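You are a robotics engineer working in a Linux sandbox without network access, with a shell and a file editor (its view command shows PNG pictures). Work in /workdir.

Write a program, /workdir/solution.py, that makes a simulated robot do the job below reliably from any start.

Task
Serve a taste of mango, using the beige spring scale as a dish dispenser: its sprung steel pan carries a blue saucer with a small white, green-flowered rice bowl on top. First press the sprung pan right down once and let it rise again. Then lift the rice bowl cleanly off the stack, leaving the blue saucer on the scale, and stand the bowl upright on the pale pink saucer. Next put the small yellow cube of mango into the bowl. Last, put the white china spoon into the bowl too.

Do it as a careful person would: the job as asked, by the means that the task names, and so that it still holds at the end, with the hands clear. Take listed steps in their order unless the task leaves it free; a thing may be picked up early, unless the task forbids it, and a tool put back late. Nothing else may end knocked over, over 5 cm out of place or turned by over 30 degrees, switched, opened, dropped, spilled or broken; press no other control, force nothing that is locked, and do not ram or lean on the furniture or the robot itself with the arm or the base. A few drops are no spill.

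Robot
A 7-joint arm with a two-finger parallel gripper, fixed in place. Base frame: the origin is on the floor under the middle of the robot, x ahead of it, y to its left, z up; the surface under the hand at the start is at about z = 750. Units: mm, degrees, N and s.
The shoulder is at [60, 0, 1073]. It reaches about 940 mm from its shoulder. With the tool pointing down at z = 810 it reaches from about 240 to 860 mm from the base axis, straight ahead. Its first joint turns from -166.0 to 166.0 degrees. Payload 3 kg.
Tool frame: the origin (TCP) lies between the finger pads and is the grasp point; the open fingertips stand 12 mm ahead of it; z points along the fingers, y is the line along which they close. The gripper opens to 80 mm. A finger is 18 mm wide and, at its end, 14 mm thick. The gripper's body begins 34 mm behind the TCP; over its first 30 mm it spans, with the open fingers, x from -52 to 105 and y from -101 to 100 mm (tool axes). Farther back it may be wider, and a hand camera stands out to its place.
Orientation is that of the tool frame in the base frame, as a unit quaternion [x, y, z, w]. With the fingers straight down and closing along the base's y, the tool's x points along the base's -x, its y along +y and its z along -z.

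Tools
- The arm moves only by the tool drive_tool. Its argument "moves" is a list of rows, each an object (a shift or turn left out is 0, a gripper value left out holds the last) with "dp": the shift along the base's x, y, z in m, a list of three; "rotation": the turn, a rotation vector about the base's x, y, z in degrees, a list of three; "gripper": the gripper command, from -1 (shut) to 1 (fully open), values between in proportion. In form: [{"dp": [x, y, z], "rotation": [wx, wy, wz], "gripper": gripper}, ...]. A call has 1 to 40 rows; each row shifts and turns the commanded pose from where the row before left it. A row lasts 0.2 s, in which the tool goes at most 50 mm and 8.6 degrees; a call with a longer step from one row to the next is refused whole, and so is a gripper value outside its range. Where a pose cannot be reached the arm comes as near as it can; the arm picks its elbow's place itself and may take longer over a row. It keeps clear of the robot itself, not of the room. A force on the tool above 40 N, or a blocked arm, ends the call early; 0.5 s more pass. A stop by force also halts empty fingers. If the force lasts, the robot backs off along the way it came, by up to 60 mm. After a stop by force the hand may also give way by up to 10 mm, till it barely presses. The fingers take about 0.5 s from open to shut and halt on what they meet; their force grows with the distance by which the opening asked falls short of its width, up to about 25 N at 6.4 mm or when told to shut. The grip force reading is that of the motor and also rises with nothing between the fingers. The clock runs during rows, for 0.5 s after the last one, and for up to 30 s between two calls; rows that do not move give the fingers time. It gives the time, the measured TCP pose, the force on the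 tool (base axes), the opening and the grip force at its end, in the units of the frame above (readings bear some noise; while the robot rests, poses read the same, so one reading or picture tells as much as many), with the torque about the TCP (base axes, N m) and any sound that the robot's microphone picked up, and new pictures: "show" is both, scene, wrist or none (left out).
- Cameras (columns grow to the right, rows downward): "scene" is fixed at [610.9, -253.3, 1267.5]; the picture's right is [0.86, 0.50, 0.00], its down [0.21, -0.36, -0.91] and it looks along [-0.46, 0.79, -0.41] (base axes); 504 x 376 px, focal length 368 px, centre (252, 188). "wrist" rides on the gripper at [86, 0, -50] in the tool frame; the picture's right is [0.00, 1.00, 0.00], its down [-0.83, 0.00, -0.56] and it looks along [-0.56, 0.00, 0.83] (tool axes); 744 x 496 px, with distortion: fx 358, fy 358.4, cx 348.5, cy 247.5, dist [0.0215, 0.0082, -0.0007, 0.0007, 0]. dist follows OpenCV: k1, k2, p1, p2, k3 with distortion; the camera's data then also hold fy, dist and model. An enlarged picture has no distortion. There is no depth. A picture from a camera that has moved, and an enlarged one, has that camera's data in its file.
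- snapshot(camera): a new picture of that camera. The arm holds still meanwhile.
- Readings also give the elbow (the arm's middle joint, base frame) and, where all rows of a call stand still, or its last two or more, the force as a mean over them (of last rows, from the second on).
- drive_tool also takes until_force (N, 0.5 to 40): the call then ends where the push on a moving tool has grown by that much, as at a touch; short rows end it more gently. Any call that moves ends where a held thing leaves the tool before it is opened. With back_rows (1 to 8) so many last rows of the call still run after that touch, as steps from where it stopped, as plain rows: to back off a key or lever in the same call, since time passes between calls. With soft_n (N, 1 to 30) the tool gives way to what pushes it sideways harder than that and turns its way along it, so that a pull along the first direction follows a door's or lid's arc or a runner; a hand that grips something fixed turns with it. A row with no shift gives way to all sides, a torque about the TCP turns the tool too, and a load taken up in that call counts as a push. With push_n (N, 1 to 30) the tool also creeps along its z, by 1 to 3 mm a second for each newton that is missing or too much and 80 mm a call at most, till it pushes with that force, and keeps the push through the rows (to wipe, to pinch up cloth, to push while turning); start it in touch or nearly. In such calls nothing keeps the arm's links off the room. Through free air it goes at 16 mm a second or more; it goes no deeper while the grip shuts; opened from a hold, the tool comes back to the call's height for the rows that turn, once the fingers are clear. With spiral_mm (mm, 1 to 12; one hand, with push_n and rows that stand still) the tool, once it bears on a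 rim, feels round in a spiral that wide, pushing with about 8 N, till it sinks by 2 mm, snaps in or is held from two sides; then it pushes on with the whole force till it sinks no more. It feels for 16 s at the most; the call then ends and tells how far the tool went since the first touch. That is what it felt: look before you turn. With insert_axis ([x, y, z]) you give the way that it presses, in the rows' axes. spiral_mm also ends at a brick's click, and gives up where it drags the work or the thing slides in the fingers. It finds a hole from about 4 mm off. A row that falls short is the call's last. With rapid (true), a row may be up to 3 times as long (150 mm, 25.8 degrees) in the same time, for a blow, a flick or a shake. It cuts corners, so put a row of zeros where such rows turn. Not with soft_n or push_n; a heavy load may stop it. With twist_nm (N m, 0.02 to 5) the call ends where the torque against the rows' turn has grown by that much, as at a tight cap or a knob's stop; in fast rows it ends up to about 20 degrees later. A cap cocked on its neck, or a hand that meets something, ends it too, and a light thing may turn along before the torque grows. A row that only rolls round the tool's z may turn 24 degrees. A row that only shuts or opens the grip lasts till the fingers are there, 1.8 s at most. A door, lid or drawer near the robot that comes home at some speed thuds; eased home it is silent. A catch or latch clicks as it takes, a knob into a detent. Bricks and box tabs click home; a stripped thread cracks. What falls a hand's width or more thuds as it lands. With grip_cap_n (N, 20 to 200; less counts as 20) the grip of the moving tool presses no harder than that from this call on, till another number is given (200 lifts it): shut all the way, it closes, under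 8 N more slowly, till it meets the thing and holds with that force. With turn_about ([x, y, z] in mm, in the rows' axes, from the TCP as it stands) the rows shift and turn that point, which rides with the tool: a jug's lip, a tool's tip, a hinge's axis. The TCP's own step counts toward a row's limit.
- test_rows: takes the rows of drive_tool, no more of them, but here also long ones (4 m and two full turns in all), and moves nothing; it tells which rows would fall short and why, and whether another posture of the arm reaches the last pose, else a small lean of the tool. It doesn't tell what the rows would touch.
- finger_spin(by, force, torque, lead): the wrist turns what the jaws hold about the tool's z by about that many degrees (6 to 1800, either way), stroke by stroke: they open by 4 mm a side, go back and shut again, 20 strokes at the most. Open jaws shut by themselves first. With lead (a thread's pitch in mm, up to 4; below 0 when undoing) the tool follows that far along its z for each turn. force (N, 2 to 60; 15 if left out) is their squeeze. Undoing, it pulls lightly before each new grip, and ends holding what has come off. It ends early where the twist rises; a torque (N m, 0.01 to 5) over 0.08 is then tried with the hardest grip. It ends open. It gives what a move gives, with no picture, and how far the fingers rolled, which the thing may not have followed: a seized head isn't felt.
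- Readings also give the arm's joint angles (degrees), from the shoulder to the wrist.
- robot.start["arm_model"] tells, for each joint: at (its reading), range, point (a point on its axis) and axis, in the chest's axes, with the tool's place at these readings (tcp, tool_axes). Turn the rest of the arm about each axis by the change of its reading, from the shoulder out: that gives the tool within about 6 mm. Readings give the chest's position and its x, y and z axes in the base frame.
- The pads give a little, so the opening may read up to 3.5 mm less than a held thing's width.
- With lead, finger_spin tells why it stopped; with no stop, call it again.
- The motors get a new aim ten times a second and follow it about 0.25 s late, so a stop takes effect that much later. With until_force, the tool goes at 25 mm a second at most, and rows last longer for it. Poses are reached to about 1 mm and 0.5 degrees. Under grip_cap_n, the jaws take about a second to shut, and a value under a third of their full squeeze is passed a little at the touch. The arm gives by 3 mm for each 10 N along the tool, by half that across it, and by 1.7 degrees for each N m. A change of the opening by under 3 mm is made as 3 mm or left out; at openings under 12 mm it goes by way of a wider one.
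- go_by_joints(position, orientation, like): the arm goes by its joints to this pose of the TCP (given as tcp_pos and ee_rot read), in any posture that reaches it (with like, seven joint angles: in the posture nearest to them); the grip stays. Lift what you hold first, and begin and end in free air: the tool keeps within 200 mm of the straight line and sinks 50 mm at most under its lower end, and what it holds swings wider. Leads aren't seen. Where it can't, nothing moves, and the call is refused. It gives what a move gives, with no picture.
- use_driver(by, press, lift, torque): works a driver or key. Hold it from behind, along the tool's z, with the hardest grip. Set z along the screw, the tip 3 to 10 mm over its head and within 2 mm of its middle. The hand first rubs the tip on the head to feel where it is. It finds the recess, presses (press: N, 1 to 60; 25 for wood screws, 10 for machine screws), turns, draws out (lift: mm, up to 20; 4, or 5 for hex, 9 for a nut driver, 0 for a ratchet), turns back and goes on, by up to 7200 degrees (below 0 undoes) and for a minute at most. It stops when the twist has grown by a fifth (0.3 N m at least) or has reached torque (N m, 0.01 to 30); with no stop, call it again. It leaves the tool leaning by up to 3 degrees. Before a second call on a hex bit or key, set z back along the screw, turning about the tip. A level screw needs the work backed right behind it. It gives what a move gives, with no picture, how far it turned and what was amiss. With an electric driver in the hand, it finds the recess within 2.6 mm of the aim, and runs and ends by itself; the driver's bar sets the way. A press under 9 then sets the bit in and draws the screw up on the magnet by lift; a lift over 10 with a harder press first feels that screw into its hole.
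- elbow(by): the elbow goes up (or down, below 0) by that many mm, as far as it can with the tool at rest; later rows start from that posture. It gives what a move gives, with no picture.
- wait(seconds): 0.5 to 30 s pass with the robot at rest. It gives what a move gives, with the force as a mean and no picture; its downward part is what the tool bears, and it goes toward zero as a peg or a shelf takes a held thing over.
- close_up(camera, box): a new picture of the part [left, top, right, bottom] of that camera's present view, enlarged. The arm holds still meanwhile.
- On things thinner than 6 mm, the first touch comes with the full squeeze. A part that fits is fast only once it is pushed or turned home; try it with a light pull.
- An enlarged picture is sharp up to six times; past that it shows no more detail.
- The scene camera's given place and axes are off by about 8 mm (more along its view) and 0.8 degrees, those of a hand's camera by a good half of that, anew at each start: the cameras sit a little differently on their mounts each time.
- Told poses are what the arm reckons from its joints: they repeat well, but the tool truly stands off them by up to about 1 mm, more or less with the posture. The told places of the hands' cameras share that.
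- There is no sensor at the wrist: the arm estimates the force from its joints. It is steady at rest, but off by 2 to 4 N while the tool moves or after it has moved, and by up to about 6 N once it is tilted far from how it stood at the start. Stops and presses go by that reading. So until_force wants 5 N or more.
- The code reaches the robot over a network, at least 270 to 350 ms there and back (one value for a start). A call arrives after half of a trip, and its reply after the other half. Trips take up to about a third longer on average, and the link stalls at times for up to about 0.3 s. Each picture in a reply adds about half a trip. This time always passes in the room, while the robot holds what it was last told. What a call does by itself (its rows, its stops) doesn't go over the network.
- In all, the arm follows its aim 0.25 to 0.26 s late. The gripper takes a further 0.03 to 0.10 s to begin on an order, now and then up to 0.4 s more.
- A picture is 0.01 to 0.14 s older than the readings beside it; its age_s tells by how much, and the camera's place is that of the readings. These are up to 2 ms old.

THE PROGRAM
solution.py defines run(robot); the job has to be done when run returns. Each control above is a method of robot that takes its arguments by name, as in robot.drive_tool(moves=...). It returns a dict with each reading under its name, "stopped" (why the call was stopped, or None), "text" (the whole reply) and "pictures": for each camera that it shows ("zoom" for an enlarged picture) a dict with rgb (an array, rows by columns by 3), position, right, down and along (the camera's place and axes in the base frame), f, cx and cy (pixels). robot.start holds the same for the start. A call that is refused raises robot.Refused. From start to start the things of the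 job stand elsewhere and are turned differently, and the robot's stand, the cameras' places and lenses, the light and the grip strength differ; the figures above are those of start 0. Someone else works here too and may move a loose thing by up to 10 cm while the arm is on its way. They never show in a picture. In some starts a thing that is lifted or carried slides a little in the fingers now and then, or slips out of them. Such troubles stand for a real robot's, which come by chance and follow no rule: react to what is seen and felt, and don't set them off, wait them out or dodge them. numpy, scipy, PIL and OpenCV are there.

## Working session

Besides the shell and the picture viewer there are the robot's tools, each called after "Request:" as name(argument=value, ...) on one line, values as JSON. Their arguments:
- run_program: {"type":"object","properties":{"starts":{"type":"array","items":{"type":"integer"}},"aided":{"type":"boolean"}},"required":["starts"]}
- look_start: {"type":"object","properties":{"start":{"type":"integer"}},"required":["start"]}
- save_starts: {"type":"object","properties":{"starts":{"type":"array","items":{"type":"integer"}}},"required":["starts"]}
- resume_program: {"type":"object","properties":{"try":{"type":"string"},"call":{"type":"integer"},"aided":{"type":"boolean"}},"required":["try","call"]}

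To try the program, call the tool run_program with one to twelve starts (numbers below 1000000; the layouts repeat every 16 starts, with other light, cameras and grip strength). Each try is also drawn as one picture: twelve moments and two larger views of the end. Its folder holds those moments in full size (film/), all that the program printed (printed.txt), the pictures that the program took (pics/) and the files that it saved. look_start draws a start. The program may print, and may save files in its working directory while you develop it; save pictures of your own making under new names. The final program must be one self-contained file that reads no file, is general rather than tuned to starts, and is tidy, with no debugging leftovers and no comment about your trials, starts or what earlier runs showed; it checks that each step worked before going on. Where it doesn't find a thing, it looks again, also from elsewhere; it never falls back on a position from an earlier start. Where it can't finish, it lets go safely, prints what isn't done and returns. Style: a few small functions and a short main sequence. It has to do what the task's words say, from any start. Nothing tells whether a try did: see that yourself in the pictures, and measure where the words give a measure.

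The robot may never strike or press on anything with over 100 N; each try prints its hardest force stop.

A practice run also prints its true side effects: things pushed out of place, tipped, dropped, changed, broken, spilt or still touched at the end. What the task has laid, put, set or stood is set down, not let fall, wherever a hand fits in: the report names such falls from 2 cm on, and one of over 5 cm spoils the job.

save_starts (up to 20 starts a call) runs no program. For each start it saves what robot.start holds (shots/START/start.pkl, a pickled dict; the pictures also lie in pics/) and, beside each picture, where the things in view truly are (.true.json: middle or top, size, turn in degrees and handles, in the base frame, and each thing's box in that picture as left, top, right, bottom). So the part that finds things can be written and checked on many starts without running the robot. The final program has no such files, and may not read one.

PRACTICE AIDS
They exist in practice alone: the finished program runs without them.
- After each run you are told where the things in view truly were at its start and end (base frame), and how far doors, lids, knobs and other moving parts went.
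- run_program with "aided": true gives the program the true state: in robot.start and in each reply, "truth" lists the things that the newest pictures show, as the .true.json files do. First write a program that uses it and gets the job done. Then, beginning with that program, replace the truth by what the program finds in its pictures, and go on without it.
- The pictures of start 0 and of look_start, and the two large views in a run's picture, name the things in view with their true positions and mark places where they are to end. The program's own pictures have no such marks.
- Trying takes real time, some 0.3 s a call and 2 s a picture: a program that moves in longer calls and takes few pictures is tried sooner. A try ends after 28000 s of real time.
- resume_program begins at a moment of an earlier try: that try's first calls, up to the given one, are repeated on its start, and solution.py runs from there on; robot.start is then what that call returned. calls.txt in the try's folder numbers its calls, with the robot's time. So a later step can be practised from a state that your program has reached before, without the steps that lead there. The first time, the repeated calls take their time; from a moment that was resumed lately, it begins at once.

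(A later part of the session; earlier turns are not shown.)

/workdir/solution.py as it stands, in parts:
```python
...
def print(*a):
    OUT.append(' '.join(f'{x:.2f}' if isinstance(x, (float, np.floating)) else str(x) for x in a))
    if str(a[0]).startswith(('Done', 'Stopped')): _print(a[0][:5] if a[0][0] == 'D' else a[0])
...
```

View /workdir/runs/049_start9008/film.png

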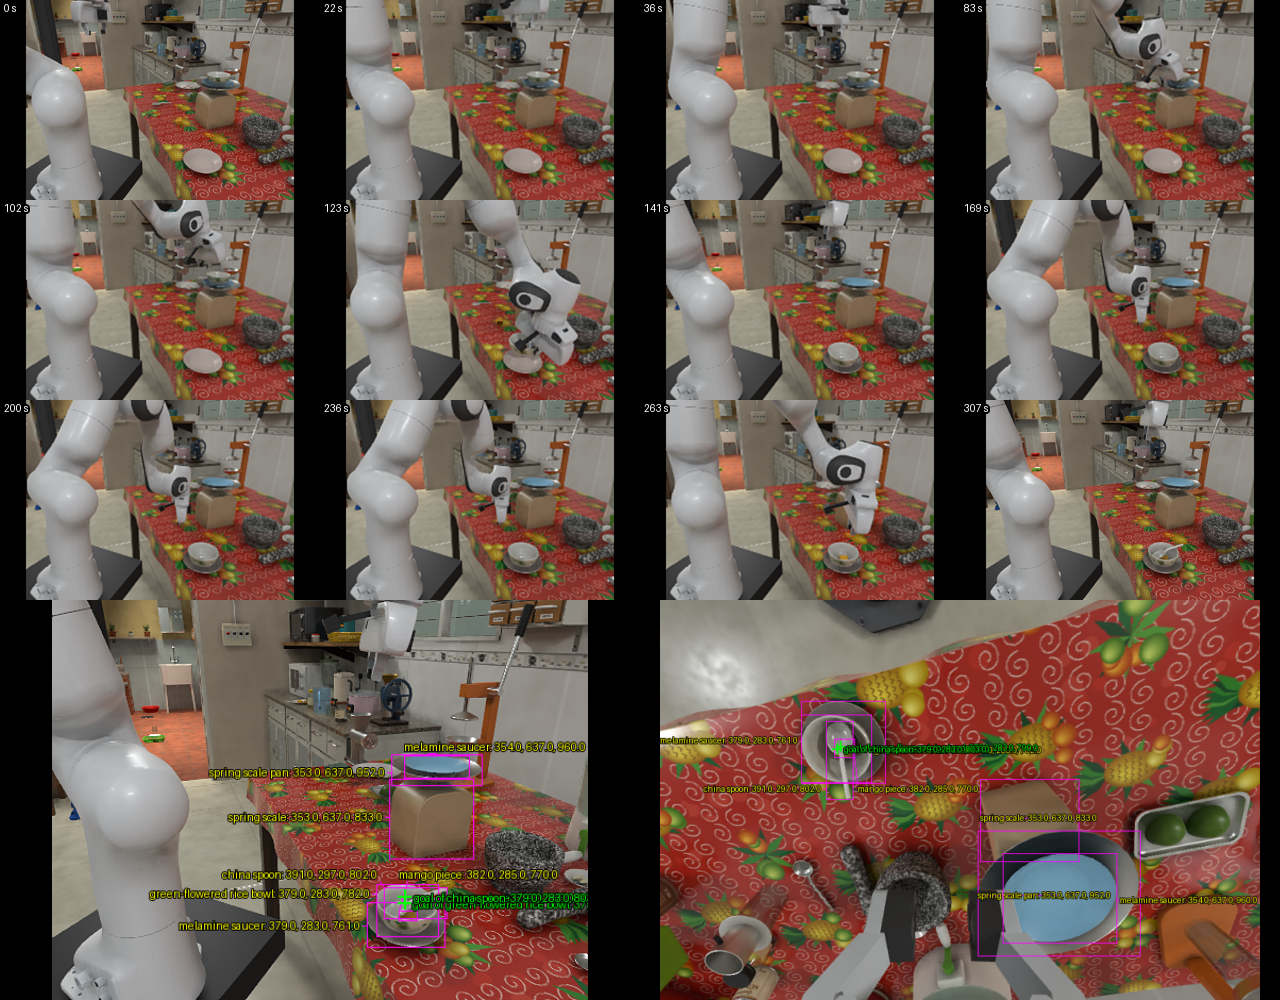

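Request:
run_program(starts=[31000,42001,53002,64003,75004,86005,97006,108007,119016,130025,141034,152043])

```text
start 31000: the program ran to its end; ended at 222 s after 100 calls; force stops 0; side effects: none; picture: runs/050_start31000/film.png
truly, at the start (base frame, mm): spring scale pan middle [353.0, 636.0, 951.0], slid to 2.2 (shut 0.0, open 22.0); green-flowered rice bowl middle [353.0, 636.0, 979.0], turned -135.0 degrees; melamine saucer middle [472.0, 314.0, 761.0], turned -53.0 degrees; mango piece middle [307.0, 451.0, 762.0], turned -30.0 degrees; china spoon middle [38.0, 734.0, 757.0], turned -115.0 degrees; melamine saucer middle [353.0, 636.0, 958.0], turned -135.0 degrees; spring scale needle middle [299.0, 673.0, 853.0], turned to 35.2 degrees (shut 0.0, open 360.0)
truly, at the end (base frame, mm): spring scale pan middle [353.0, 637.0, 952.0], slid to 0.6 (shut 0.0, open 22.0); green-flowered rice bowl middle [471.0, 314.0, 782.0], turned -134.0 degrees; melamine saucer middle [472.0, 314.0, 761.0], turned -53.0 degrees; mango piece middle [468.0, 318.0, 770.0], turned -30.0 degrees; china spoon middle [476.0, 331.0, 802.0], turned -126.0 degrees; melamine saucer middle [353.0, 636.0, 960.0], turned -135.0 degrees; spring scale needle middle [306.0, 679.0, 857.0], turned to 9.9 degrees (shut 0.0, open 360.0); spring scale middle [353.0, 637.0, 833.0], turned -135.0 degrees
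truly, parts that move: spring scale pan slides from 0 (shut) to 22 (open) mm: 2.2 at the start, 0.6 to 22 on the way, 0.6 at the end; spring scale needle turns from 0 (shut) to 360 (open) degrees: 35.2 at the start, 9.9 to 356.4 on the way, 9.9 at the end; salad spinner crank turns from 0 (shut) to 360 (open) degrees: 0 at the start, 0 to 0 on the way, 0 at the end
Done:

start 42001: the program ran to its end; ended at 231 s after 101 calls; force stops 0; side effects: none; picture: runs/050_start42001/film.png
truly, at the start (base frame, mm): spring scale pan middle [424.0, 636.0, 951.0], slid to 2.2 (shut 0.0, open 22.0); green-flowered rice bowl middle [424.0, 636.0, 979.0], turned -135.0 degrees; melamine saucer middle [505.0, 317.0, 761.0], turned 32.0 degrees; mango piece middle [308.0, 485.0, 762.0], turned 139.0 degrees; china spoon middle [189.0, 739.0, 757.0], turned -28.0 degrees; melamine saucer middle [424.0, 636.0, 958.0], turned -135.0 degrees
truly, at the end (base frame, mm): spring scale pan middle [424.0, 637.0, 952.0], slid to 0.6 (shut 0.0, open 22.0); green-flowered rice bowl middle [505.0, 316.0, 782.0], turned -135.0 degrees; melamine saucer middle [505.0, 317.0, 761.0], turned 32.0 degrees; mango piece middle [506.0, 315.0, 770.0], turned 140.0 degrees; china spoon middle [490.0, 322.0, 803.0], turned -25.0 degrees; melamine saucer middle [424.0, 637.0, 960.0], turned -135.0 degrees
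truly, parts that move: spring scale pan slides from 0 (shut) to 22 (open) mm: 2.2 at the start, 0.6 to 22 on the way, 0.6 at the end; spring scale needle turns from 0 (shut) to 360 (open) degrees: 35.2 at the start, 35.2 to 35.2 on the way, 35.2 at the end; salad spinner crank turns from 0 (shut) to 360 (open) degrees: 0 at the start, 0 to 0 on the way, 0 at the end; salad spinner lid turns from 0 (shut) to 100 (open) degrees: -0 at the start, -0 to -0 on the way, -0 at the end
Done:

start 53002: the program ran to its end; ended at 327 s after 149 calls; force stops 0; side effects: none; picture: runs/050_start53002/film.png
truly, at the start (base frame, mm): spring scale pan middle [389.0, 601.0, 951.0], slid to 2.2 (shut 0.0, open 22.0); green-flowered rice bowl middle [389.0, 601.0, 979.0], turned -135.0 degrees; melamine saucer middle [489.0, 190.0, 761.0], turned -167.0 degrees; mango piece middle [369.0, 366.0, 762.0], turned -28.0 degrees; china spoon middle [105.0, 542.0, 757.0], turned -36.0 degrees; melamine saucer middle [389.0, 601.0, 958.0], turned -135.0 degrees
truly, at the end (base frame, mm): spring scale pan middle [389.0, 601.0, 952.0], slid to 0.6 (shut 0.0, open 22.0); green-flowered rice bowl middle [491.0, 187.0, 782.0], turned -133.0 degrees; melamine saucer middle [489.0, 190.0, 761.0], turned -167.0 degrees; mango piece middle [491.0, 186.0, 770.0], turned -21.0 degrees; china spoon middle [476.0, 197.0, 803.0], turned -36.0 degrees; melamine saucer middle [389.0, 601.0, 960.0], turned -135.0 degrees; spring scale needle middle [341.0, 644.0, 857.0], turned to 10.0 degrees (shut 0.0, open 360.0); spring scale middle [389.0, 601.0, 833.0], turned -135.0 degrees
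truly, parts that move: spring scale pan slides from 0 (shut) to 22 (open) mm: 2.2 at the start, 0.6 to 22 on the way, 0.6 at the end; spring scale needle turns from 0 (shut) to 360 (open) degrees: 35.2 at the start, 10 to 356.4 on the way, 10 at the end; salad spinner crank turns from 0 (shut) to 360 (open) degrees: 0 at the start, 0 to 0 on the way, 0 at the end
Done:
SLIP z910, pick spoon no, locate spoon

start 64003: the program ran to its end; ended at 219 s after 101 calls; force stops 0; side effects: none; picture: runs/050_start64003/film.png
truly, at the start (base frame, mm): spring scale pan middle [424.0, 636.0, 951.0], slid to 2.2 (shut 0.0, open 22.0); green-flowered rice bowl middle [424.0, 636.0, 979.0], turned -135.0 degrees; melamine saucer middle [436.0, 330.0, 761.0], turned -112.0 degrees; mango piece middle [244.0, 675.0, 762.0], turned 85.0 degrees; china spoon middle [193.0, 528.0, 757.0], turned -174.0 degrees; melamine saucer middle [424.0, 636.0, 958.0], turned -135.0 degrees
truly, at the end (base frame, mm): spring scale pan middle [424.0, 636.0, 952.0], slid to 0.6 (shut 0.0, open 22.0); green-flowered rice bowl middle [437.0, 332.0, 782.0], turned -131.0 degrees; melamine saucer middle [436.0, 330.0, 761.0], turned -112.0 degrees; mango piece middle [439.0, 331.0, 770.0], turned 92.0 degrees; china spoon middle [453.0, 334.0, 801.0], turned -167.0 degrees; melamine saucer middle [424.0, 636.0, 960.0], turned -135.0 degrees
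truly, parts that move: spring scale pan slides from 0 (shut) to 22 (open) mm: 2.2 at the start, 0.6 to 22 on the way, 0.6 at the end; spring scale needle turns from 0 (shut) to 360 (open) degrees: 35.2 at the start, 10 to 356.4 on the way, 10 at the end; salad spinner crank turns from 0 (shut) to 360 (open) degrees: 0 at the start, 0 to 0 on the way, 0 at the end
Done:

start 75004: the program ran to its end; ended at 290 s after 131 calls; force stops 0; side effects: none; picture: runs/050_start75004/film.png
truly, at the start (base frame, mm): spring scale pan middle [389.0, 601.0, 951.0], slid to 2.2 (shut 0.0, open 22.0); green-flowered rice bowl middle [389.0, 601.0, 979.0], turned -135.0 degrees; melamine saucer middle [478.0, 216.0, 761.0], turned -106.0 degrees; mango piece middle [301.0, 658.0, 762.0], turned 146.0 degrees; china spoon middle [179.0, 771.0, 757.0], turned -65.0 degrees; melamine saucer middle [389.0, 601.0, 958.0], turned -135.0 degrees
truly, at the end (base frame, mm): spring scale pan middle [389.0, 601.0, 952.0], slid to 0.6 (shut 0.0, open 22.0); green-flowered rice bowl middle [477.0, 218.0, 782.0], turned -132.0 degrees; melamine saucer middle [478.0, 217.0, 761.0], turned -106.0 degrees; mango piece middle [476.0, 219.0, 770.0], turned 169.0 degrees; china spoon middle [469.0, 234.0, 803.0], turned -72.0 degrees; melamine saucer middle [389.0, 601.0, 960.0], turned -135.0 degrees; spring scale needle middle [341.0, 644.0, 857.0], turned to 10.1 degrees (shut 0.0, open 360.0); spring scale middle [389.0, 601.0, 833.0], turned -135.0 degrees
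truly, parts that move: spring scale pan slides from 0 (shut) to 22 (open) mm: 2.2 at the start, 0.6 to 22 on the way, 0.6 at the end; spring scale needle turns from 0 (shut) to 360 (open) degrees: 35.2 at the start, 10 to 356.4 on the way, 10.1 at the end; salad spinner crank turns from 0 (shut) to 360 (open) degrees: 0 at the start, 0 to 0 on the way, 0 at the end
Done:
SLIP z910, SLIP z852

start 86005: the program ran to its end; ended at 313 s after 134 calls; force stops 0; side effects: none; picture: runs/050_start86005/film.png
truly, at the start (base frame, mm): spring scale pan middle [460.0, 601.0, 951.0], slid to 2.2 (shut 0.0, open 22.0); green-flowered rice bowl middle [460.0, 601.0, 979.0], turned -135.0 degrees; melamine saucer middle [513.0, 325.0, 761.0], turned 140.0 degrees; mango piece middle [296.0, 705.0, 762.0], turned 37.0 degrees; china spoon middle [276.0, 617.0, 757.0], turned -26.0 degrees; melamine saucer middle [460.0, 601.0, 958.0], turned -135.0 degrees
truly, at the end (base frame, mm): spring scale pan middle [460.0, 601.0, 952.0], slid to 0.6 (shut 0.0, open 22.0); green-flowered rice bowl middle [513.0, 327.0, 782.0], turned -132.0 degrees; melamine saucer middle [513.0, 325.0, 761.0], turned 140.0 degrees; mango piece middle [508.0, 326.0, 770.0], turned 18.0 degrees; china spoon middle [498.0, 338.0, 802.0], turned -23.0 degrees; melamine saucer middle [460.0, 601.0, 960.0], turned -135.0 degrees; spring scale needle middle [412.0, 644.0, 857.0], turned to 10.0 degrees (shut 0.0, open 360.0)
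truly, parts that move: spring scale pan slides from 0 (shut) to 22 (open) mm: 2.2 at the start, 0.6 to 22 on the way, 0.6 at the end; spring scale needle turns from 0 (shut) to 360 (open) degrees: 35.2 at the start, 10 to 356.4 on the way, 10 at the end; salad spinner crank turns from 0 (shut) to 360 (open) degrees: 0 at the start, 0 to 0 on the way, 0 at the end
Done:

start 97006: the program ran to its end; ended at 336 s after 145 calls; force stops 0; side effects: none; picture: runs/050_start97006/film.png
truly, at the start (base frame, mm): spring scale pan middle [424.0, 636.0, 951.0], slid to 2.2 (shut 0.0, open 22.0); green-flowered rice bowl middle [424.0, 636.0, 979.0], turned -135.0 degrees; melamine saucer middle [518.0, 230.0, 761.0], turned 99.0 degrees; mango piece middle [515.0, 434.0, 762.0], turned 37.0 degrees; china spoon middle [182.0, 634.0, 757.0], turned -3.0 degrees; melamine saucer middle [424.0, 636.0, 958.0], turned -135.0 degrees
truly, at the end (base frame, mm): spring scale pan middle [424.0, 637.0, 952.0], slid to 0.6 (shut 0.0, open 22.0); green-flowered rice bowl middle [519.0, 232.0, 782.0], turned -133.0 degrees; melamine saucer middle [519.0, 230.0, 761.0], turned 99.0 degrees; mango piece middle [518.0, 232.0, 770.0], turned 38.0 degrees; china spoon middle [499.0, 232.0, 804.0], turned 0.0 degrees; melamine saucer middle [424.0, 637.0, 960.0], turned -135.0 degrees
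truly, parts that move: spring scale pan slides from 0 (shut) to 22 (open) mm: 2.2 at the start, 0.6 to 22 on the way, 0.6 at the end; spring scale needle turns from 0 (shut) to 360 (open) degrees: 35.2 at the start, 35.2 to 35.2 on the way, 35.2 at the end; salad spinner crank turns from 0 (shut) to 360 (open) degrees: 0 at the start, 0 to 0 on the way, 0 at the end
Done:
pick spoon no, locate spoon

start 108007: the program ran to its end; ended at 282 s after 127 calls; force stops 0; side effects: none; picture: runs/050_start108007/film.png
truly, at the start (base frame, mm): spring scale pan middle [389.0, 672.0, 951.0], slid to 2.2 (shut 0.0, open 22.0); green-flowered rice bowl middle [389.0, 672.0, 979.0], turned -135.0 degrees; melamine saucer middle [487.0, 298.0, 761.0], turned 89.0 degrees; mango piece middle [142.0, 713.0, 762.0], turned 6.0 degrees; china spoon middle [53.0, 675.0, 757.0], turned -76.0 degrees; melamine saucer middle [389.0, 672.0, 958.0], turned -135.0 degrees
truly, at the end (base frame, mm): spring scale pan middle [389.0, 672.0, 952.0], slid to 0.6 (shut 0.0, open 22.0); green-flowered rice bowl middle [488.0, 299.0, 782.0], turned -137.0 degrees; melamine saucer middle [487.0, 298.0, 761.0], turned 89.0 degrees; mango piece middle [488.0, 300.0, 770.0], turned 13.0 degrees; china spoon middle [486.0, 316.0, 802.0], turned -71.0 degrees; melamine saucer middle [389.0, 672.0, 960.0], turned -135.0 degrees
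truly, parts that move: spring scale pan slides from 0 (shut) to 22 (open) mm: 2.2 at the start, 0.6 to 22 on the way, 0.6 at the end; spring scale needle turns from 0 (shut) to 360 (open) degrees: 35.2 at the start, 35.2 to 35.2 on the way, 35.2 at the end; salad spinner crank turns from 0 (shut) to 360 (open) degrees: 0 at the start, 0 to 0 on the way, 0 at the end
Done:

start 119016: the program ran to its end; ended at 211 s after 97 calls; force stops 0; side effects: none; picture: runs/050_start119016/film.png
truly, at the start (base frame, mm): spring scale pan middle [354.0, 636.0, 951.0], slid to 2.2 (shut 0.0, open 22.0); green-flowered rice bowl middle [354.0, 636.0, 979.0], turned -135.0 degrees; melamine saucer middle [472.0, 314.0, 761.0], turned -53.0 degrees; mango piece middle [307.0, 451.0, 762.0], turned -30.0 degrees; china spoon middle [38.0, 734.0, 757.0], turned -115.0 degrees; melamine saucer middle [354.0, 636.0, 958.0], turned -135.0 degrees
truly, at the end (base frame, mm): spring scale pan middle [354.0, 636.0, 952.0], slid to 0.6 (shut 0.0, open 22.0); green-flowered rice bowl middle [472.0, 315.0, 782.0], turned -133.0 degrees; melamine saucer middle [473.0, 314.0, 761.0], turned -53.0 degrees; mango piece middle [475.0, 318.0, 770.0], turned -29.0 degrees; china spoon middle [478.0, 332.0, 802.0], turned -121.0 degrees; melamine saucer middle [354.0, 636.0, 960.0], turned -135.0 degrees; spring scale middle [354.0, 636.0, 833.0], turned -135.0 degrees
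truly, parts that move: spring scale pan slides from 0 (shut) to 22 (open) mm: 2.2 at the start, 0.6 to 22 on the way, 0.6 at the end; spring scale needle turns from 0 (shut) to 360 (open) degrees: 35.2 at the start, 35.2 to 35.2 on the way, 35.2 at the end; salad spinner crank turns from 0 (shut) to 360 (open) degrees: 0 at the start, 0 to 0 on the way, 0 at the end
Done:

start 130025: the program ran to its end; ended at 290 s after 128 calls; force stops 0; side effects: none; picture: runs/050_start130025/film.png
truly, at the start (base frame, mm): spring scale pan middle [424.0, 636.0, 951.0], slid to 2.2 (shut 0.0, open 22.0); green-flowered rice bowl middle [424.0, 636.0, 979.0], turned -135.0 degrees; melamine saucer middle [458.0, 233.0, 761.0], turned 48.0 degrees; mango piece middle [241.0, 459.0, 762.0], turned 62.0 degrees; china spoon middle [234.0, 723.0, 757.0], turned 120.0 degrees; melamine saucer middle [424.0, 636.0, 958.0], turned -135.0 degrees
truly, at the end (base frame, mm): spring scale pan middle [424.0, 637.0, 952.0], slid to 0.6 (shut 0.0, open 22.0); green-flowered rice bowl middle [459.0, 236.0, 782.0], turned -130.0 degrees; melamine saucer middle [458.0, 233.0, 761.0], turned 47.0 degrees; mango piece middle [458.0, 236.0, 770.0], turned 63.0 degrees; china spoon middle [467.0, 220.0, 803.0], turned 125.0 degrees; melamine saucer middle [424.0, 637.0, 960.0], turned -135.0 degrees
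truly, parts that move: spring scale pan slides from 0 (shut) to 22 (open) mm: 2.2 at the start, 0.6 to 22 on the way, 0.6 at the end; spring scale needle turns from 0 (shut) to 360 (open) degrees: 35.2 at the start, 35.2 to 35.2 on the way, 35.2 at the end; salad spinner crank turns from 0 (shut) to 360 (open) degrees: 0 at the start, 0 to 0 on the way, 0 at the end
Done:

start 141034: the program ran to its end; ended at 336 s after 154 calls; force stops 0; side effects: none; picture: runs/050_start141034/film.png
truly, at the start (base frame, mm): spring scale pan middle [389.0, 601.0, 951.0], slid to 2.2 (shut 0.0, open 22.0); green-flowered rice bowl middle [389.0, 601.0, 979.0], turned -135.0 degrees; melamine saucer middle [489.0, 190.0, 761.0], turned -167.0 degrees; mango piece middle [369.0, 366.0, 762.0], turned -28.0 degrees; china spoon middle [105.0, 542.0, 757.0], turned -36.0 degrees; melamine saucer middle [389.0, 601.0, 958.0], turned -135.0 degrees
truly, at the end (base frame, mm): spring scale pan middle [389.0, 601.0, 952.0], slid to 0.6 (shut 0.0, open 22.0); green-flowered rice bowl middle [491.0, 189.0, 782.0], turned -129.0 degrees; melamine saucer middle [490.0, 190.0, 761.0], turned -167.0 degrees; mango piece middle [490.0, 186.0, 770.0], turned -27.0 degrees; china spoon middle [478.0, 200.0, 803.0], turned -33.0 degrees; melamine saucer middle [389.0, 601.0, 960.0], turned -135.0 degrees; spring scale needle middle [341.0, 644.0, 857.0], turned to 10.0 degrees (shut 0.0, open 360.0); spring scale middle [389.0, 601.0, 833.0], turned -135.0 degrees
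truly, parts that move: spring scale pan slides from 0 (shut) to 22 (open) mm: 2.2 at the start, 0.6 to 22 on the way, 0.6 at the end; spring scale needle turns from 0 (shut) to 360 (open) degrees: 35.2 at the start, 10 to 35.2 on the way, 10 at the end; salad spinner crank turns from 0 (shut) to 360 (open) degrees: 0 at the start, 0 to 0 on the way, 0 at the end
Done:
pick spoon no, locate spoon

start 152043: the program ran to its end; ended at 283 s after 131 calls; force stops 0; side effects: none; picture: runs/050_start152043/film.png
truly, at the start (base frame, mm): spring scale pan middle [424.0, 566.0, 951.0], slid to 2.2 (shut 0.0, open 22.0); green-flowered rice bowl middle [424.0, 566.0, 979.0], turned -135.0 degrees; melamine saucer middle [554.0, 238.0, 761.0], turned -44.0 degrees; mango piece middle [121.0, 554.0, 762.0], turned 13.0 degrees; china spoon middle [215.0, 461.0, 757.0], turned 161.0 degrees; melamine saucer middle [424.0, 566.0, 958.0], turned -135.0 degrees
truly, at the end (base frame, mm): spring scale pan middle [424.0, 566.0, 952.0], slid to 0.6 (shut 0.0, open 22.0); green-flowered rice bowl middle [557.0, 239.0, 782.0], turned -132.0 degrees; melamine saucer middle [555.0, 238.0, 761.0], turned -44.0 degrees; mango piece middle [555.0, 238.0, 770.0], turned 12.0 degrees; china spoon middle [578.0, 230.0, 805.0], turned 156.0 degrees; melamine saucer middle [424.0, 566.0, 960.0], turned -135.0 degrees; spring scale needle middle [376.0, 608.0, 857.0], turned to 10.0 degrees (shut 0.0, open 360.0); spring scale middle [424.0, 566.0, 833.0], turned -135.0 degrees
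truly, parts that move: spring scale pan slides from 0 (shut) to 22 (open) mm: 2.2 at the start, 0.6 to 22 on the way, 0.6 at the end; spring scale needle turns from 0 (shut) to 360 (open) degrees: 35.2 at the start, 10 to 356.4 on the way, 10 at the end; salad spinner crank turns from 0 (shut) to 360 (open) degrees: 0 at the start, 0 to 0 on the way, 0 at the end
Done:
SLIP z779, SLIP z910
```

```bash
cd /workdir; for d in 050_start75004 050_start152043 050_start53002; do echo "== $d"; grep -n -B3 -A4 "left the tool" runs/$d/out.txt | sed -E 's/ q \[[^]]*\] el \[[^]]*\]//; s/ +/ /g' | cut -c1-200; done
```

```text
== 050_start75004
137-t214.7 go(1) [265.2 663.5 840. -10.4 -25. 0. ] err [-0.1 0.4 -0.2] F [-0.2, -0.3, -0.6] gap 28.1 2.7 
138-== pick mango: True
139-choose [475.9 217.7 788.1 -12. 0. 0. ] gap [45.4]
140:t220.9 go(8) [475.9 217.7 852.1 -12. 0. 0. ] err [-282.2 231. 57.7] F [0.3, 0.8, 0.0] gap 28.1 2.6 stopped in row 26: the held thing left the tool; the commanded pose is now 
141-choose [475.9 217.7 788.1 -12. 0. 0. ] gap [45.4]
142:t226.2 go(5) [475.9 217.7 852.1 -12. 0. 0. ] err [ 0.1 -0.2 0.1] F [-0.8, 0.3, 0.5] gap 27.7 1.8 stopped in row 19: the held thing left the tool; the commanded pose is now 
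143-choose [475.9 217.7 787.7 -12. 0. 0. ] gap [45.5]
144-t227.6 go(1) [475.9 217.7 851.7 -12. 0. 0. ] err [ 0.1 -0.2 0.5] F [-0.8, 0.3, 0.5] gap 27.7 1.2 
145-look #12
146- search bowl 130: [476.4 217.6 754. 0. ] 0.55; [410.6 129.3 754. 0. ] 0.19
== 050_start152043
141-grip 27.8: 28.2 0.1
142-grip 27.7: 28.2 0.0
143-grip 27.5: 27.8 2.6
144:t212.6 go(1) [121.7 552.2 847. 192.8 0. 0. ] err [ 0.7 -1.1 -67.9] F [-0.5, 1.8, -2.3] gap 27.6 2.9 stopped in row 2: the held thing left the tool; the commanded pose is now t
145-== pick mango: True
146-choose [557.1 236.8 787.6 192. 0. 0. ] gap [45.5]
147:t215.8 go(8) [557.1 236.8 851.6 192. 0. 0. ] err [-409.8 260.3 58.1] F [-1.6, 1.3, -2.3] gap 27.8 2.9 stopped in row 10: the held thing left the tool; the commanded pose is now 
148-choose [557.1 236.8 787.8 192. 0. 0. ] gap [45.5]
149-t223.0 go(8) [557.1 236.8 851.8 192. 0. 0. ] err [ 0.1 -0.2 0.3] F [-1.7, -0.2, -1.6] gap 27.8 3.6 
150-look #13
151- search bowl 130: [557.1 236.6 754. 0. ] 0.43; [514.3 359.4 754. 0. ] 0.25
== 050_start53002
141-t221.2 go(1) [368.7 364.5 847. 152. 0. 0. ] err [-0.3 0.3 -0.2] F [0.4, 2.1, -0.9] gap 27.7 2.9 
142-== pick mango: True
143-choose [491.2 186.2 787.7 156. 0. 0. ] gap [45.3]
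144:t223.4 go(5) [491.2 186.2 851.7 156. 0. 0. ] err [-108.8 158.2 58.8] F [0.7, 0.7, -1.0] gap 27.3 1.4 stopped in row 6: the held thing left the tool; the commanded pose is now t
145-choose [491.2 186.2 787.3 156. 0. 0. ] gap [45.4]
146-t226.4 go(1) [491.2 186.2 851.3 156. 0. 0. ] err [-0.3 -0.6 -0.1] F [0.1, 1.0, 0.0] gap 27.3 1.8 
147-look #12
148- search bowl 130: [490.8 185.4 754. 0. ] 0.46; [473.3 56.5 754. 0. ] 0.21
```

```bash
cd /workdir; grep -n "" runs/050_start152043/calls.txt | sed -n '54,64p' | cut -d: -f2 | tr '\n' ';'; grep -l "left the tool" runs/02[2-8]*/out.txt | while read f; do grep "left the tool" $f | grep -oE "gap [0-9.]+ [0-9.]+" | tr '\n' ' '; done; cat > exp_hold.py <<'E'
import numpy as np
def g(o, **k): return dict(gripper=float(o/40-1), **k)
def run(robot):
    rnd=np.random.default_rng(1); top=27.5; home=np.array(robot.start['tcp_pos']); out={20:[],200:[]}
    def go(p, step):
        n=0
        for _ in range(8):
            d=p-np.array(go.r['tcp_pos']); m=int(np.ceil(np.linalg.norm(d)/step))
            if np.linalg.norm(d)<1.5: break
            go.r=robot.drive_tool(moves=[dict(dp=(d/m/1000).tolist())]*m); n+='left the tool' in (go.r['stopped'] or '')
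        return n
    for k in range(36):
        cap=(20,200)[k%2]; robot.drive_tool(moves=[g(42),{},{}], grip_cap_n=cap)
        for opening in np.arange(top+1+rnd.uniform(0,.15),20,-0.15):
            go.r=r=robot.drive_tool(moves=[g(opening+5),{},{},g(opening),{},{}])
            if r['gripper_force'] > (0.9 if r['finger_gap']>opening+0.1 else 1.4): break
        top=min(top,opening+0.3) if opening<top-0.8 else top
        n=go(home+[0,0,75],8)+go(home+[0,-150,140],25)+go(home+[0,0,75],25); f=go.r['gripper_force']; n+=go(home,8)
        out[cap].append(f"{opening:.1f}:{r['gripper_force']}/{f}"+'!'*n)
    for c in out: print(c,' '.join(out[c]))
    robot.drive_tool(moves=[g(48),{}])
E
cp exp_hold.py solution.py
```

```text
54 123.8 s test_rows;55 127.1 s drive_tool;56 127.4 s snapshot;57 128.3 s test_rows;58 129.5 s drive_tool;59 133.3 s drive_tool;60 135.7 s drive_tool;61 137.7 s drive_tool;62 139.9 s drive_tool;63 142.3 s drive_tool;64 144.7 s drive_tool;gap 27.8 2.4 
```

```bash
cd /workdir && ls && cat build.sh && wc -l src/* && cat exp_hold.py | tail -60
```

```text
build.sh
data
e1.py
e2.py
e3.py
e4.py
e5.py
e6.py
e7.py
e8.py
e9.py
ed.py
exp_bite.py
exp_bite2.py
exp_bite3.py
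exp_bite4.py
exp_bite5.py
exp_hold.py
exp_press.py
exp_slip.py
exp_slip2.py
explib.py
final.py
lg.sh
margins.py
meas.py
meas2.py
pics
runs
sheet.py
shots
show.py
solution.py
src
start0
summ.py
tb.py
tb2.py
tc.py
th.py
th2.py
th3.py
tm2.py
tsp.py
tv.py
tv2.py
v
#!/bin/bash
cd /workdir
cat src/[a-e]_*.py > final.py
if [ "$1" = final ]; then cp final.py solution.py; else cat final.py src/z_dev.py > solution.py; fi
python3 -c "import solution"
   91 src/a_head.py
  223 src/b_vision.py
  116 src/c_plan.py
   94 src/d_arm.py
  375 src/e_job.py
   48 src/z_dev.py
  947 total
import numpy as np
def g(o, **k): return dict(gripper=float(o/40-1), **k)
def run(robot):
    rnd=np.random.default_rng(1); top=27.5; home=np.array(robot.start['tcp_pos']); out={20:[],200:[]}
    def go(p, step):
        n=0
        for _ in range(8):
            d=p-np.array(go.r['tcp_pos']); m=int(np.ceil(np.linalg.norm(d)/step))
            if np.linalg.norm(d)<1.5: break
            go.r=robot.drive_tool(moves=[dict(dp=(d/m/1000).tolist())]*m); n+='left the tool' in (go.r['stopped'] or '')
        return n
    for k in range(36):
        cap=(20,200)[k%2]; robot.drive_tool(moves=[g(42),{},{}], grip_cap_n=cap)
        for opening in np.arange(top+1+rnd.uniform(0,.15),20,-0.15):
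            go.r=r=robot.drive_tool(moves=[g(opening+5),{},{},g(opening),{},{}])
            if r['gripper_force'] > (0.9 if r['finger_gap']>opening+0.1 else 1.4): break
        top=min(top,opening+0.3) if opening<top-0.8 else top
        n=go(home+[0,0,75],8)+go(home+[0,-150,140],25)+go(home+[0,0,75],25); f=go.r['gripper_force']; n+=go(home,8)
        out[cap].append(f"{opening:.1f}:{r['gripper_force']}/{f}"+'!'*n)
    for c in out: print(c,' '.join(out[c]))
    robot.drive_tool(moves=[g(48),{}])
```

```bash
cd /workdir && cat src/a_head.py src/d_arm.py
```

```text
"""Serve a taste of mango: press the scale's pan, stand the rice bowl on the pink
saucer, then put the mango and the china spoon into it.

Lengths are in mm and angles in degrees. A pose is [x, y, z, yaw, pitch, roll]. A
thing's pose is that of its foot; the hand's is that of the TCP, with the fingers
down and the wrist camera facing along the yaw when pitch and roll are zero.
"""
from collections import namedtuple
from itertools import combinations, product

import cv2
import numpy as np
from scipy import ndimage
from scipy.optimize import least_squares
from scipy.spatial import cKDTree
from scipy.spatial.transform import Rotation

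TABLE = 750.0
SHOULDER = np.array([60.0, 0.0, 1073.0])
UP = np.array([0.0, 0.0, 1.0])
FINGERS_DOWN = Rotation.from_quat([0, 1, 0, 0])
WRIST_MIDDLE, WRIST_SPAN = 55.0, 140.0

SCALE_HALF_WIDTH, SCALE_HEIGHT = 70.0, 170.0
PAN_RADIUS, PAN_HEIGHT, PAN_TRAVEL = 105.0, 212.0, 20.0
BOWL_RADIUS, BOWL_HEIGHT, BOWL_FLOOR = 54.0, 56.0, 4.0
ON_SCALE, ON_SAUCER = TABLE + 201.0, TABLE + 4.0


class Unfinished(Exception):
    """A step of the job could not be done."""


# ---------------------------------------------------------------- geometry

def unit(angle):
    angle = np.radians(angle)
    return np.stack([np.cos(angle), np.sin(angle), np.zeros_like(angle)], -1)


def bearing(vector):
    return np.degrees(np.arctan2(vector[..., 1], vector[..., 0]))


def apart(a, b):
    """Horizontal distance."""
    return np.hypot(a[..., 0] - b[..., 0], a[..., 1] - b[..., 1])


def wrap(angle):
    return (angle + 180) % 360 - 180


def pose_at(point, yaw=0.0, pitch=0.0, roll=0.0):
    return np.array([*point[:3], yaw, pitch, roll], float)


def turn_of(poses):
    return Rotation.from_euler("ZYX", poses[..., 3:], degrees=True)


def to_base(poses, points):
    """Points given in a pose's own axes, for one pose or many, in the base frame."""
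    return points @ np.swapaxes(turn_of(poses).as_matrix(), -1, -2) + poses[..., None, :3]


def matrix(poses):
    result = np.zeros(poses.shape[:-1] + (4, 4))
    result[..., :3, :3], result[..., :3, 3], result[..., 3, 3] = turn_of(poses).as_matrix(), poses[..., :3], 1
    return result


def hand_pose(matrices):
    """Poses from matrices, with each yaw counted within the wrist's span of turn."""
    angles = Rotation.from_matrix(matrices[..., :3, :3]).as_euler("ZYX", degrees=True)
    middle = bearing(matrices[..., :3, 3] - SHOULDER) + WRIST_MIDDLE
    angles[..., 0] = middle + wrap(angles[..., 0] - middle)
    return np.concatenate([matrices[..., :3, 3], angles], -1)


def oval(half_length, half_width, height, count):
    return unit(np.arange(count) * 360 / count) * [half_length, half_width, 0] + height * UP


def grid(centre, reach, step):
    """A square grid of points, level with its centre."""
    ticks = np.arange(-reach, reach + step / 2, step)
    x, y = np.meshgrid(ticks, ticks, indexing="ij")
    return np.stack([x, y, np.zeros_like(x)], -1) + centre[:3]


# ---------------------------------------------------------------- the arm and its surroundings

def rows_for(poses):
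    turns = turn_of(poses[1:]) * turn_of(poses[:-1]).inv()
    return [{"dp": (shift / 1000).tolist(), "rotation": turn.tolist()}
            for shift, turn in zip(np.diff(poses[:, :3], axis=0), turns.as_rotvec(degrees=True))]


class Arm:
    """The robot, with what it knows of its camera, its load and the things around it."""

    def __init__(self, robot):
        self.robot, self.reading, self.mount = robot, robot.start, np.zeros(6)
        self.clutter, self.bulk, self.places = np.zeros((0, 3)), dict(BULK), {}
        self.load, self.taken_at, self.doubted = NO_LOAD, None, []

    @property
    def pose(self):
        frame = np.eye(4)
        frame[:3, :3] = (Rotation.from_quat(self.reading["ee_rot"]) * FINGERS_DOWN.inv()).as_matrix()
        frame[:3, 3] = self.reading["tcp_pos"]
        return hand_pose(frame)

    def look(self):
        return View(self.robot.snapshot(camera="wrist")["pictures"]["wrist"], self.mount)

    def grip(self, *openings, cap=200):
        rows = [row for opening in openings for row in ({"gripper": float(np.clip(opening / 40 - 1, -1, 1))}, {}, {})]
        self.reading = self.robot.drive_tool(moves=rows, grip_cap_n=cap)

    def holds(self):
        """A light grip is hard to tell from the noise, so a low force is read again."""
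        for _ in range(3):
            if self.reading["gripper_force"] > 0.4:
                return self.reading["finger_gap"] > 1.2
            self.reading = self.robot.wait(seconds=0.5)
        return False

    def has_lost_load(self):
        return len(self.load) > 0 and not self.holds()

    def follow(self, path, step=30, **options):
        """Go through these poses; False if something stopped the hand."""
        rows = rows_for(np.vstack([self.pose, spaced([self.pose, *path], step, 7.5)]))
        for first in range(0, len(rows), 40):
            self.reading = self.robot.drive_tool(moves=rows[first:first + 40], **options)
            if self.reading["stopped"]:
                return False
        return True

    def reaches(self, path):
        return "would fall short" not in self.robot.test_rows(moves=rows_for(np.array([self.pose, *path])))

    def shift(self, height, step=10, **options):
        return self.follow([self.pose + pose_at(height * UP)], step, **options)

    def raise_elbow(self):
        self.reading = self.robot.elbow(by=100)

    def obstacles(self, without=None):
        things = [to_base(pose, self.bulk[name]) for name, pose in self.places.items() if name != without]
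        return cKDTree(np.vstack([self.clutter] + things))

    def route(self, end):
        """The first way to this pose that keeps clear, or else the clearest."""
        obstacles, opening, ranked = self.obstacles(), self.reading["finger_gap"], []
        enough = min(25, clearance(obstacles, np.array([self.pose, end]), opening, self.load).min() - 2)
        for path in routes(self.pose, end, self.places["stack"]):
            gap = clearance(obstacles, spaced(path, 20, 10), opening, self.load).min()
            ranked.append((min(gap, enough), path))
            if gap >= enough:
                break
        return max(ranked, key=lambda item: item[0])[1]

    def fits(self, pose):
        return clearance(self.obstacles(), pose[None], self.reading["finger_gap"], self.load)[0] > 15

    def travel(self, end):
        return self.follow(self.route(end)[1:], 25 if len(self.load) else 40)

    def choose(self, goals, hovers, costs, opening, without=None):
        """Of these poses for the hand, the clearest and handiest that the arm reaches: (hover, goal), or None."""
        off_middle = abs(goals[:, 3] - bearing(goals[:, :3] - SHOULDER) - WRIST_MIDDLE)
        obstacles = self.obstacles(without)
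        gaps = np.min([clearance(obstacles, poses, opening, NO_LOAD) for poses in np.linspace(goals, hovers, 3)], 0)
        turning = abs(goals[:, 3:] - self.pose[3:]).sum(1)
        merits = np.minimum(gaps, 22) - costs - turning / 60 - 2 * (turning > 8) - ramp(off_middle, 100, 140) * 3
        usable = [i for i in np.argsort(-merits) if gaps[i] > -3 and off_middle[i] < WRIST_SPAN]
        for i in usable[:12]:
            if self.reaches([*self.route(hovers[i])[1:], goals[i]]):
                return hovers[i], goals[i]
        return None
```

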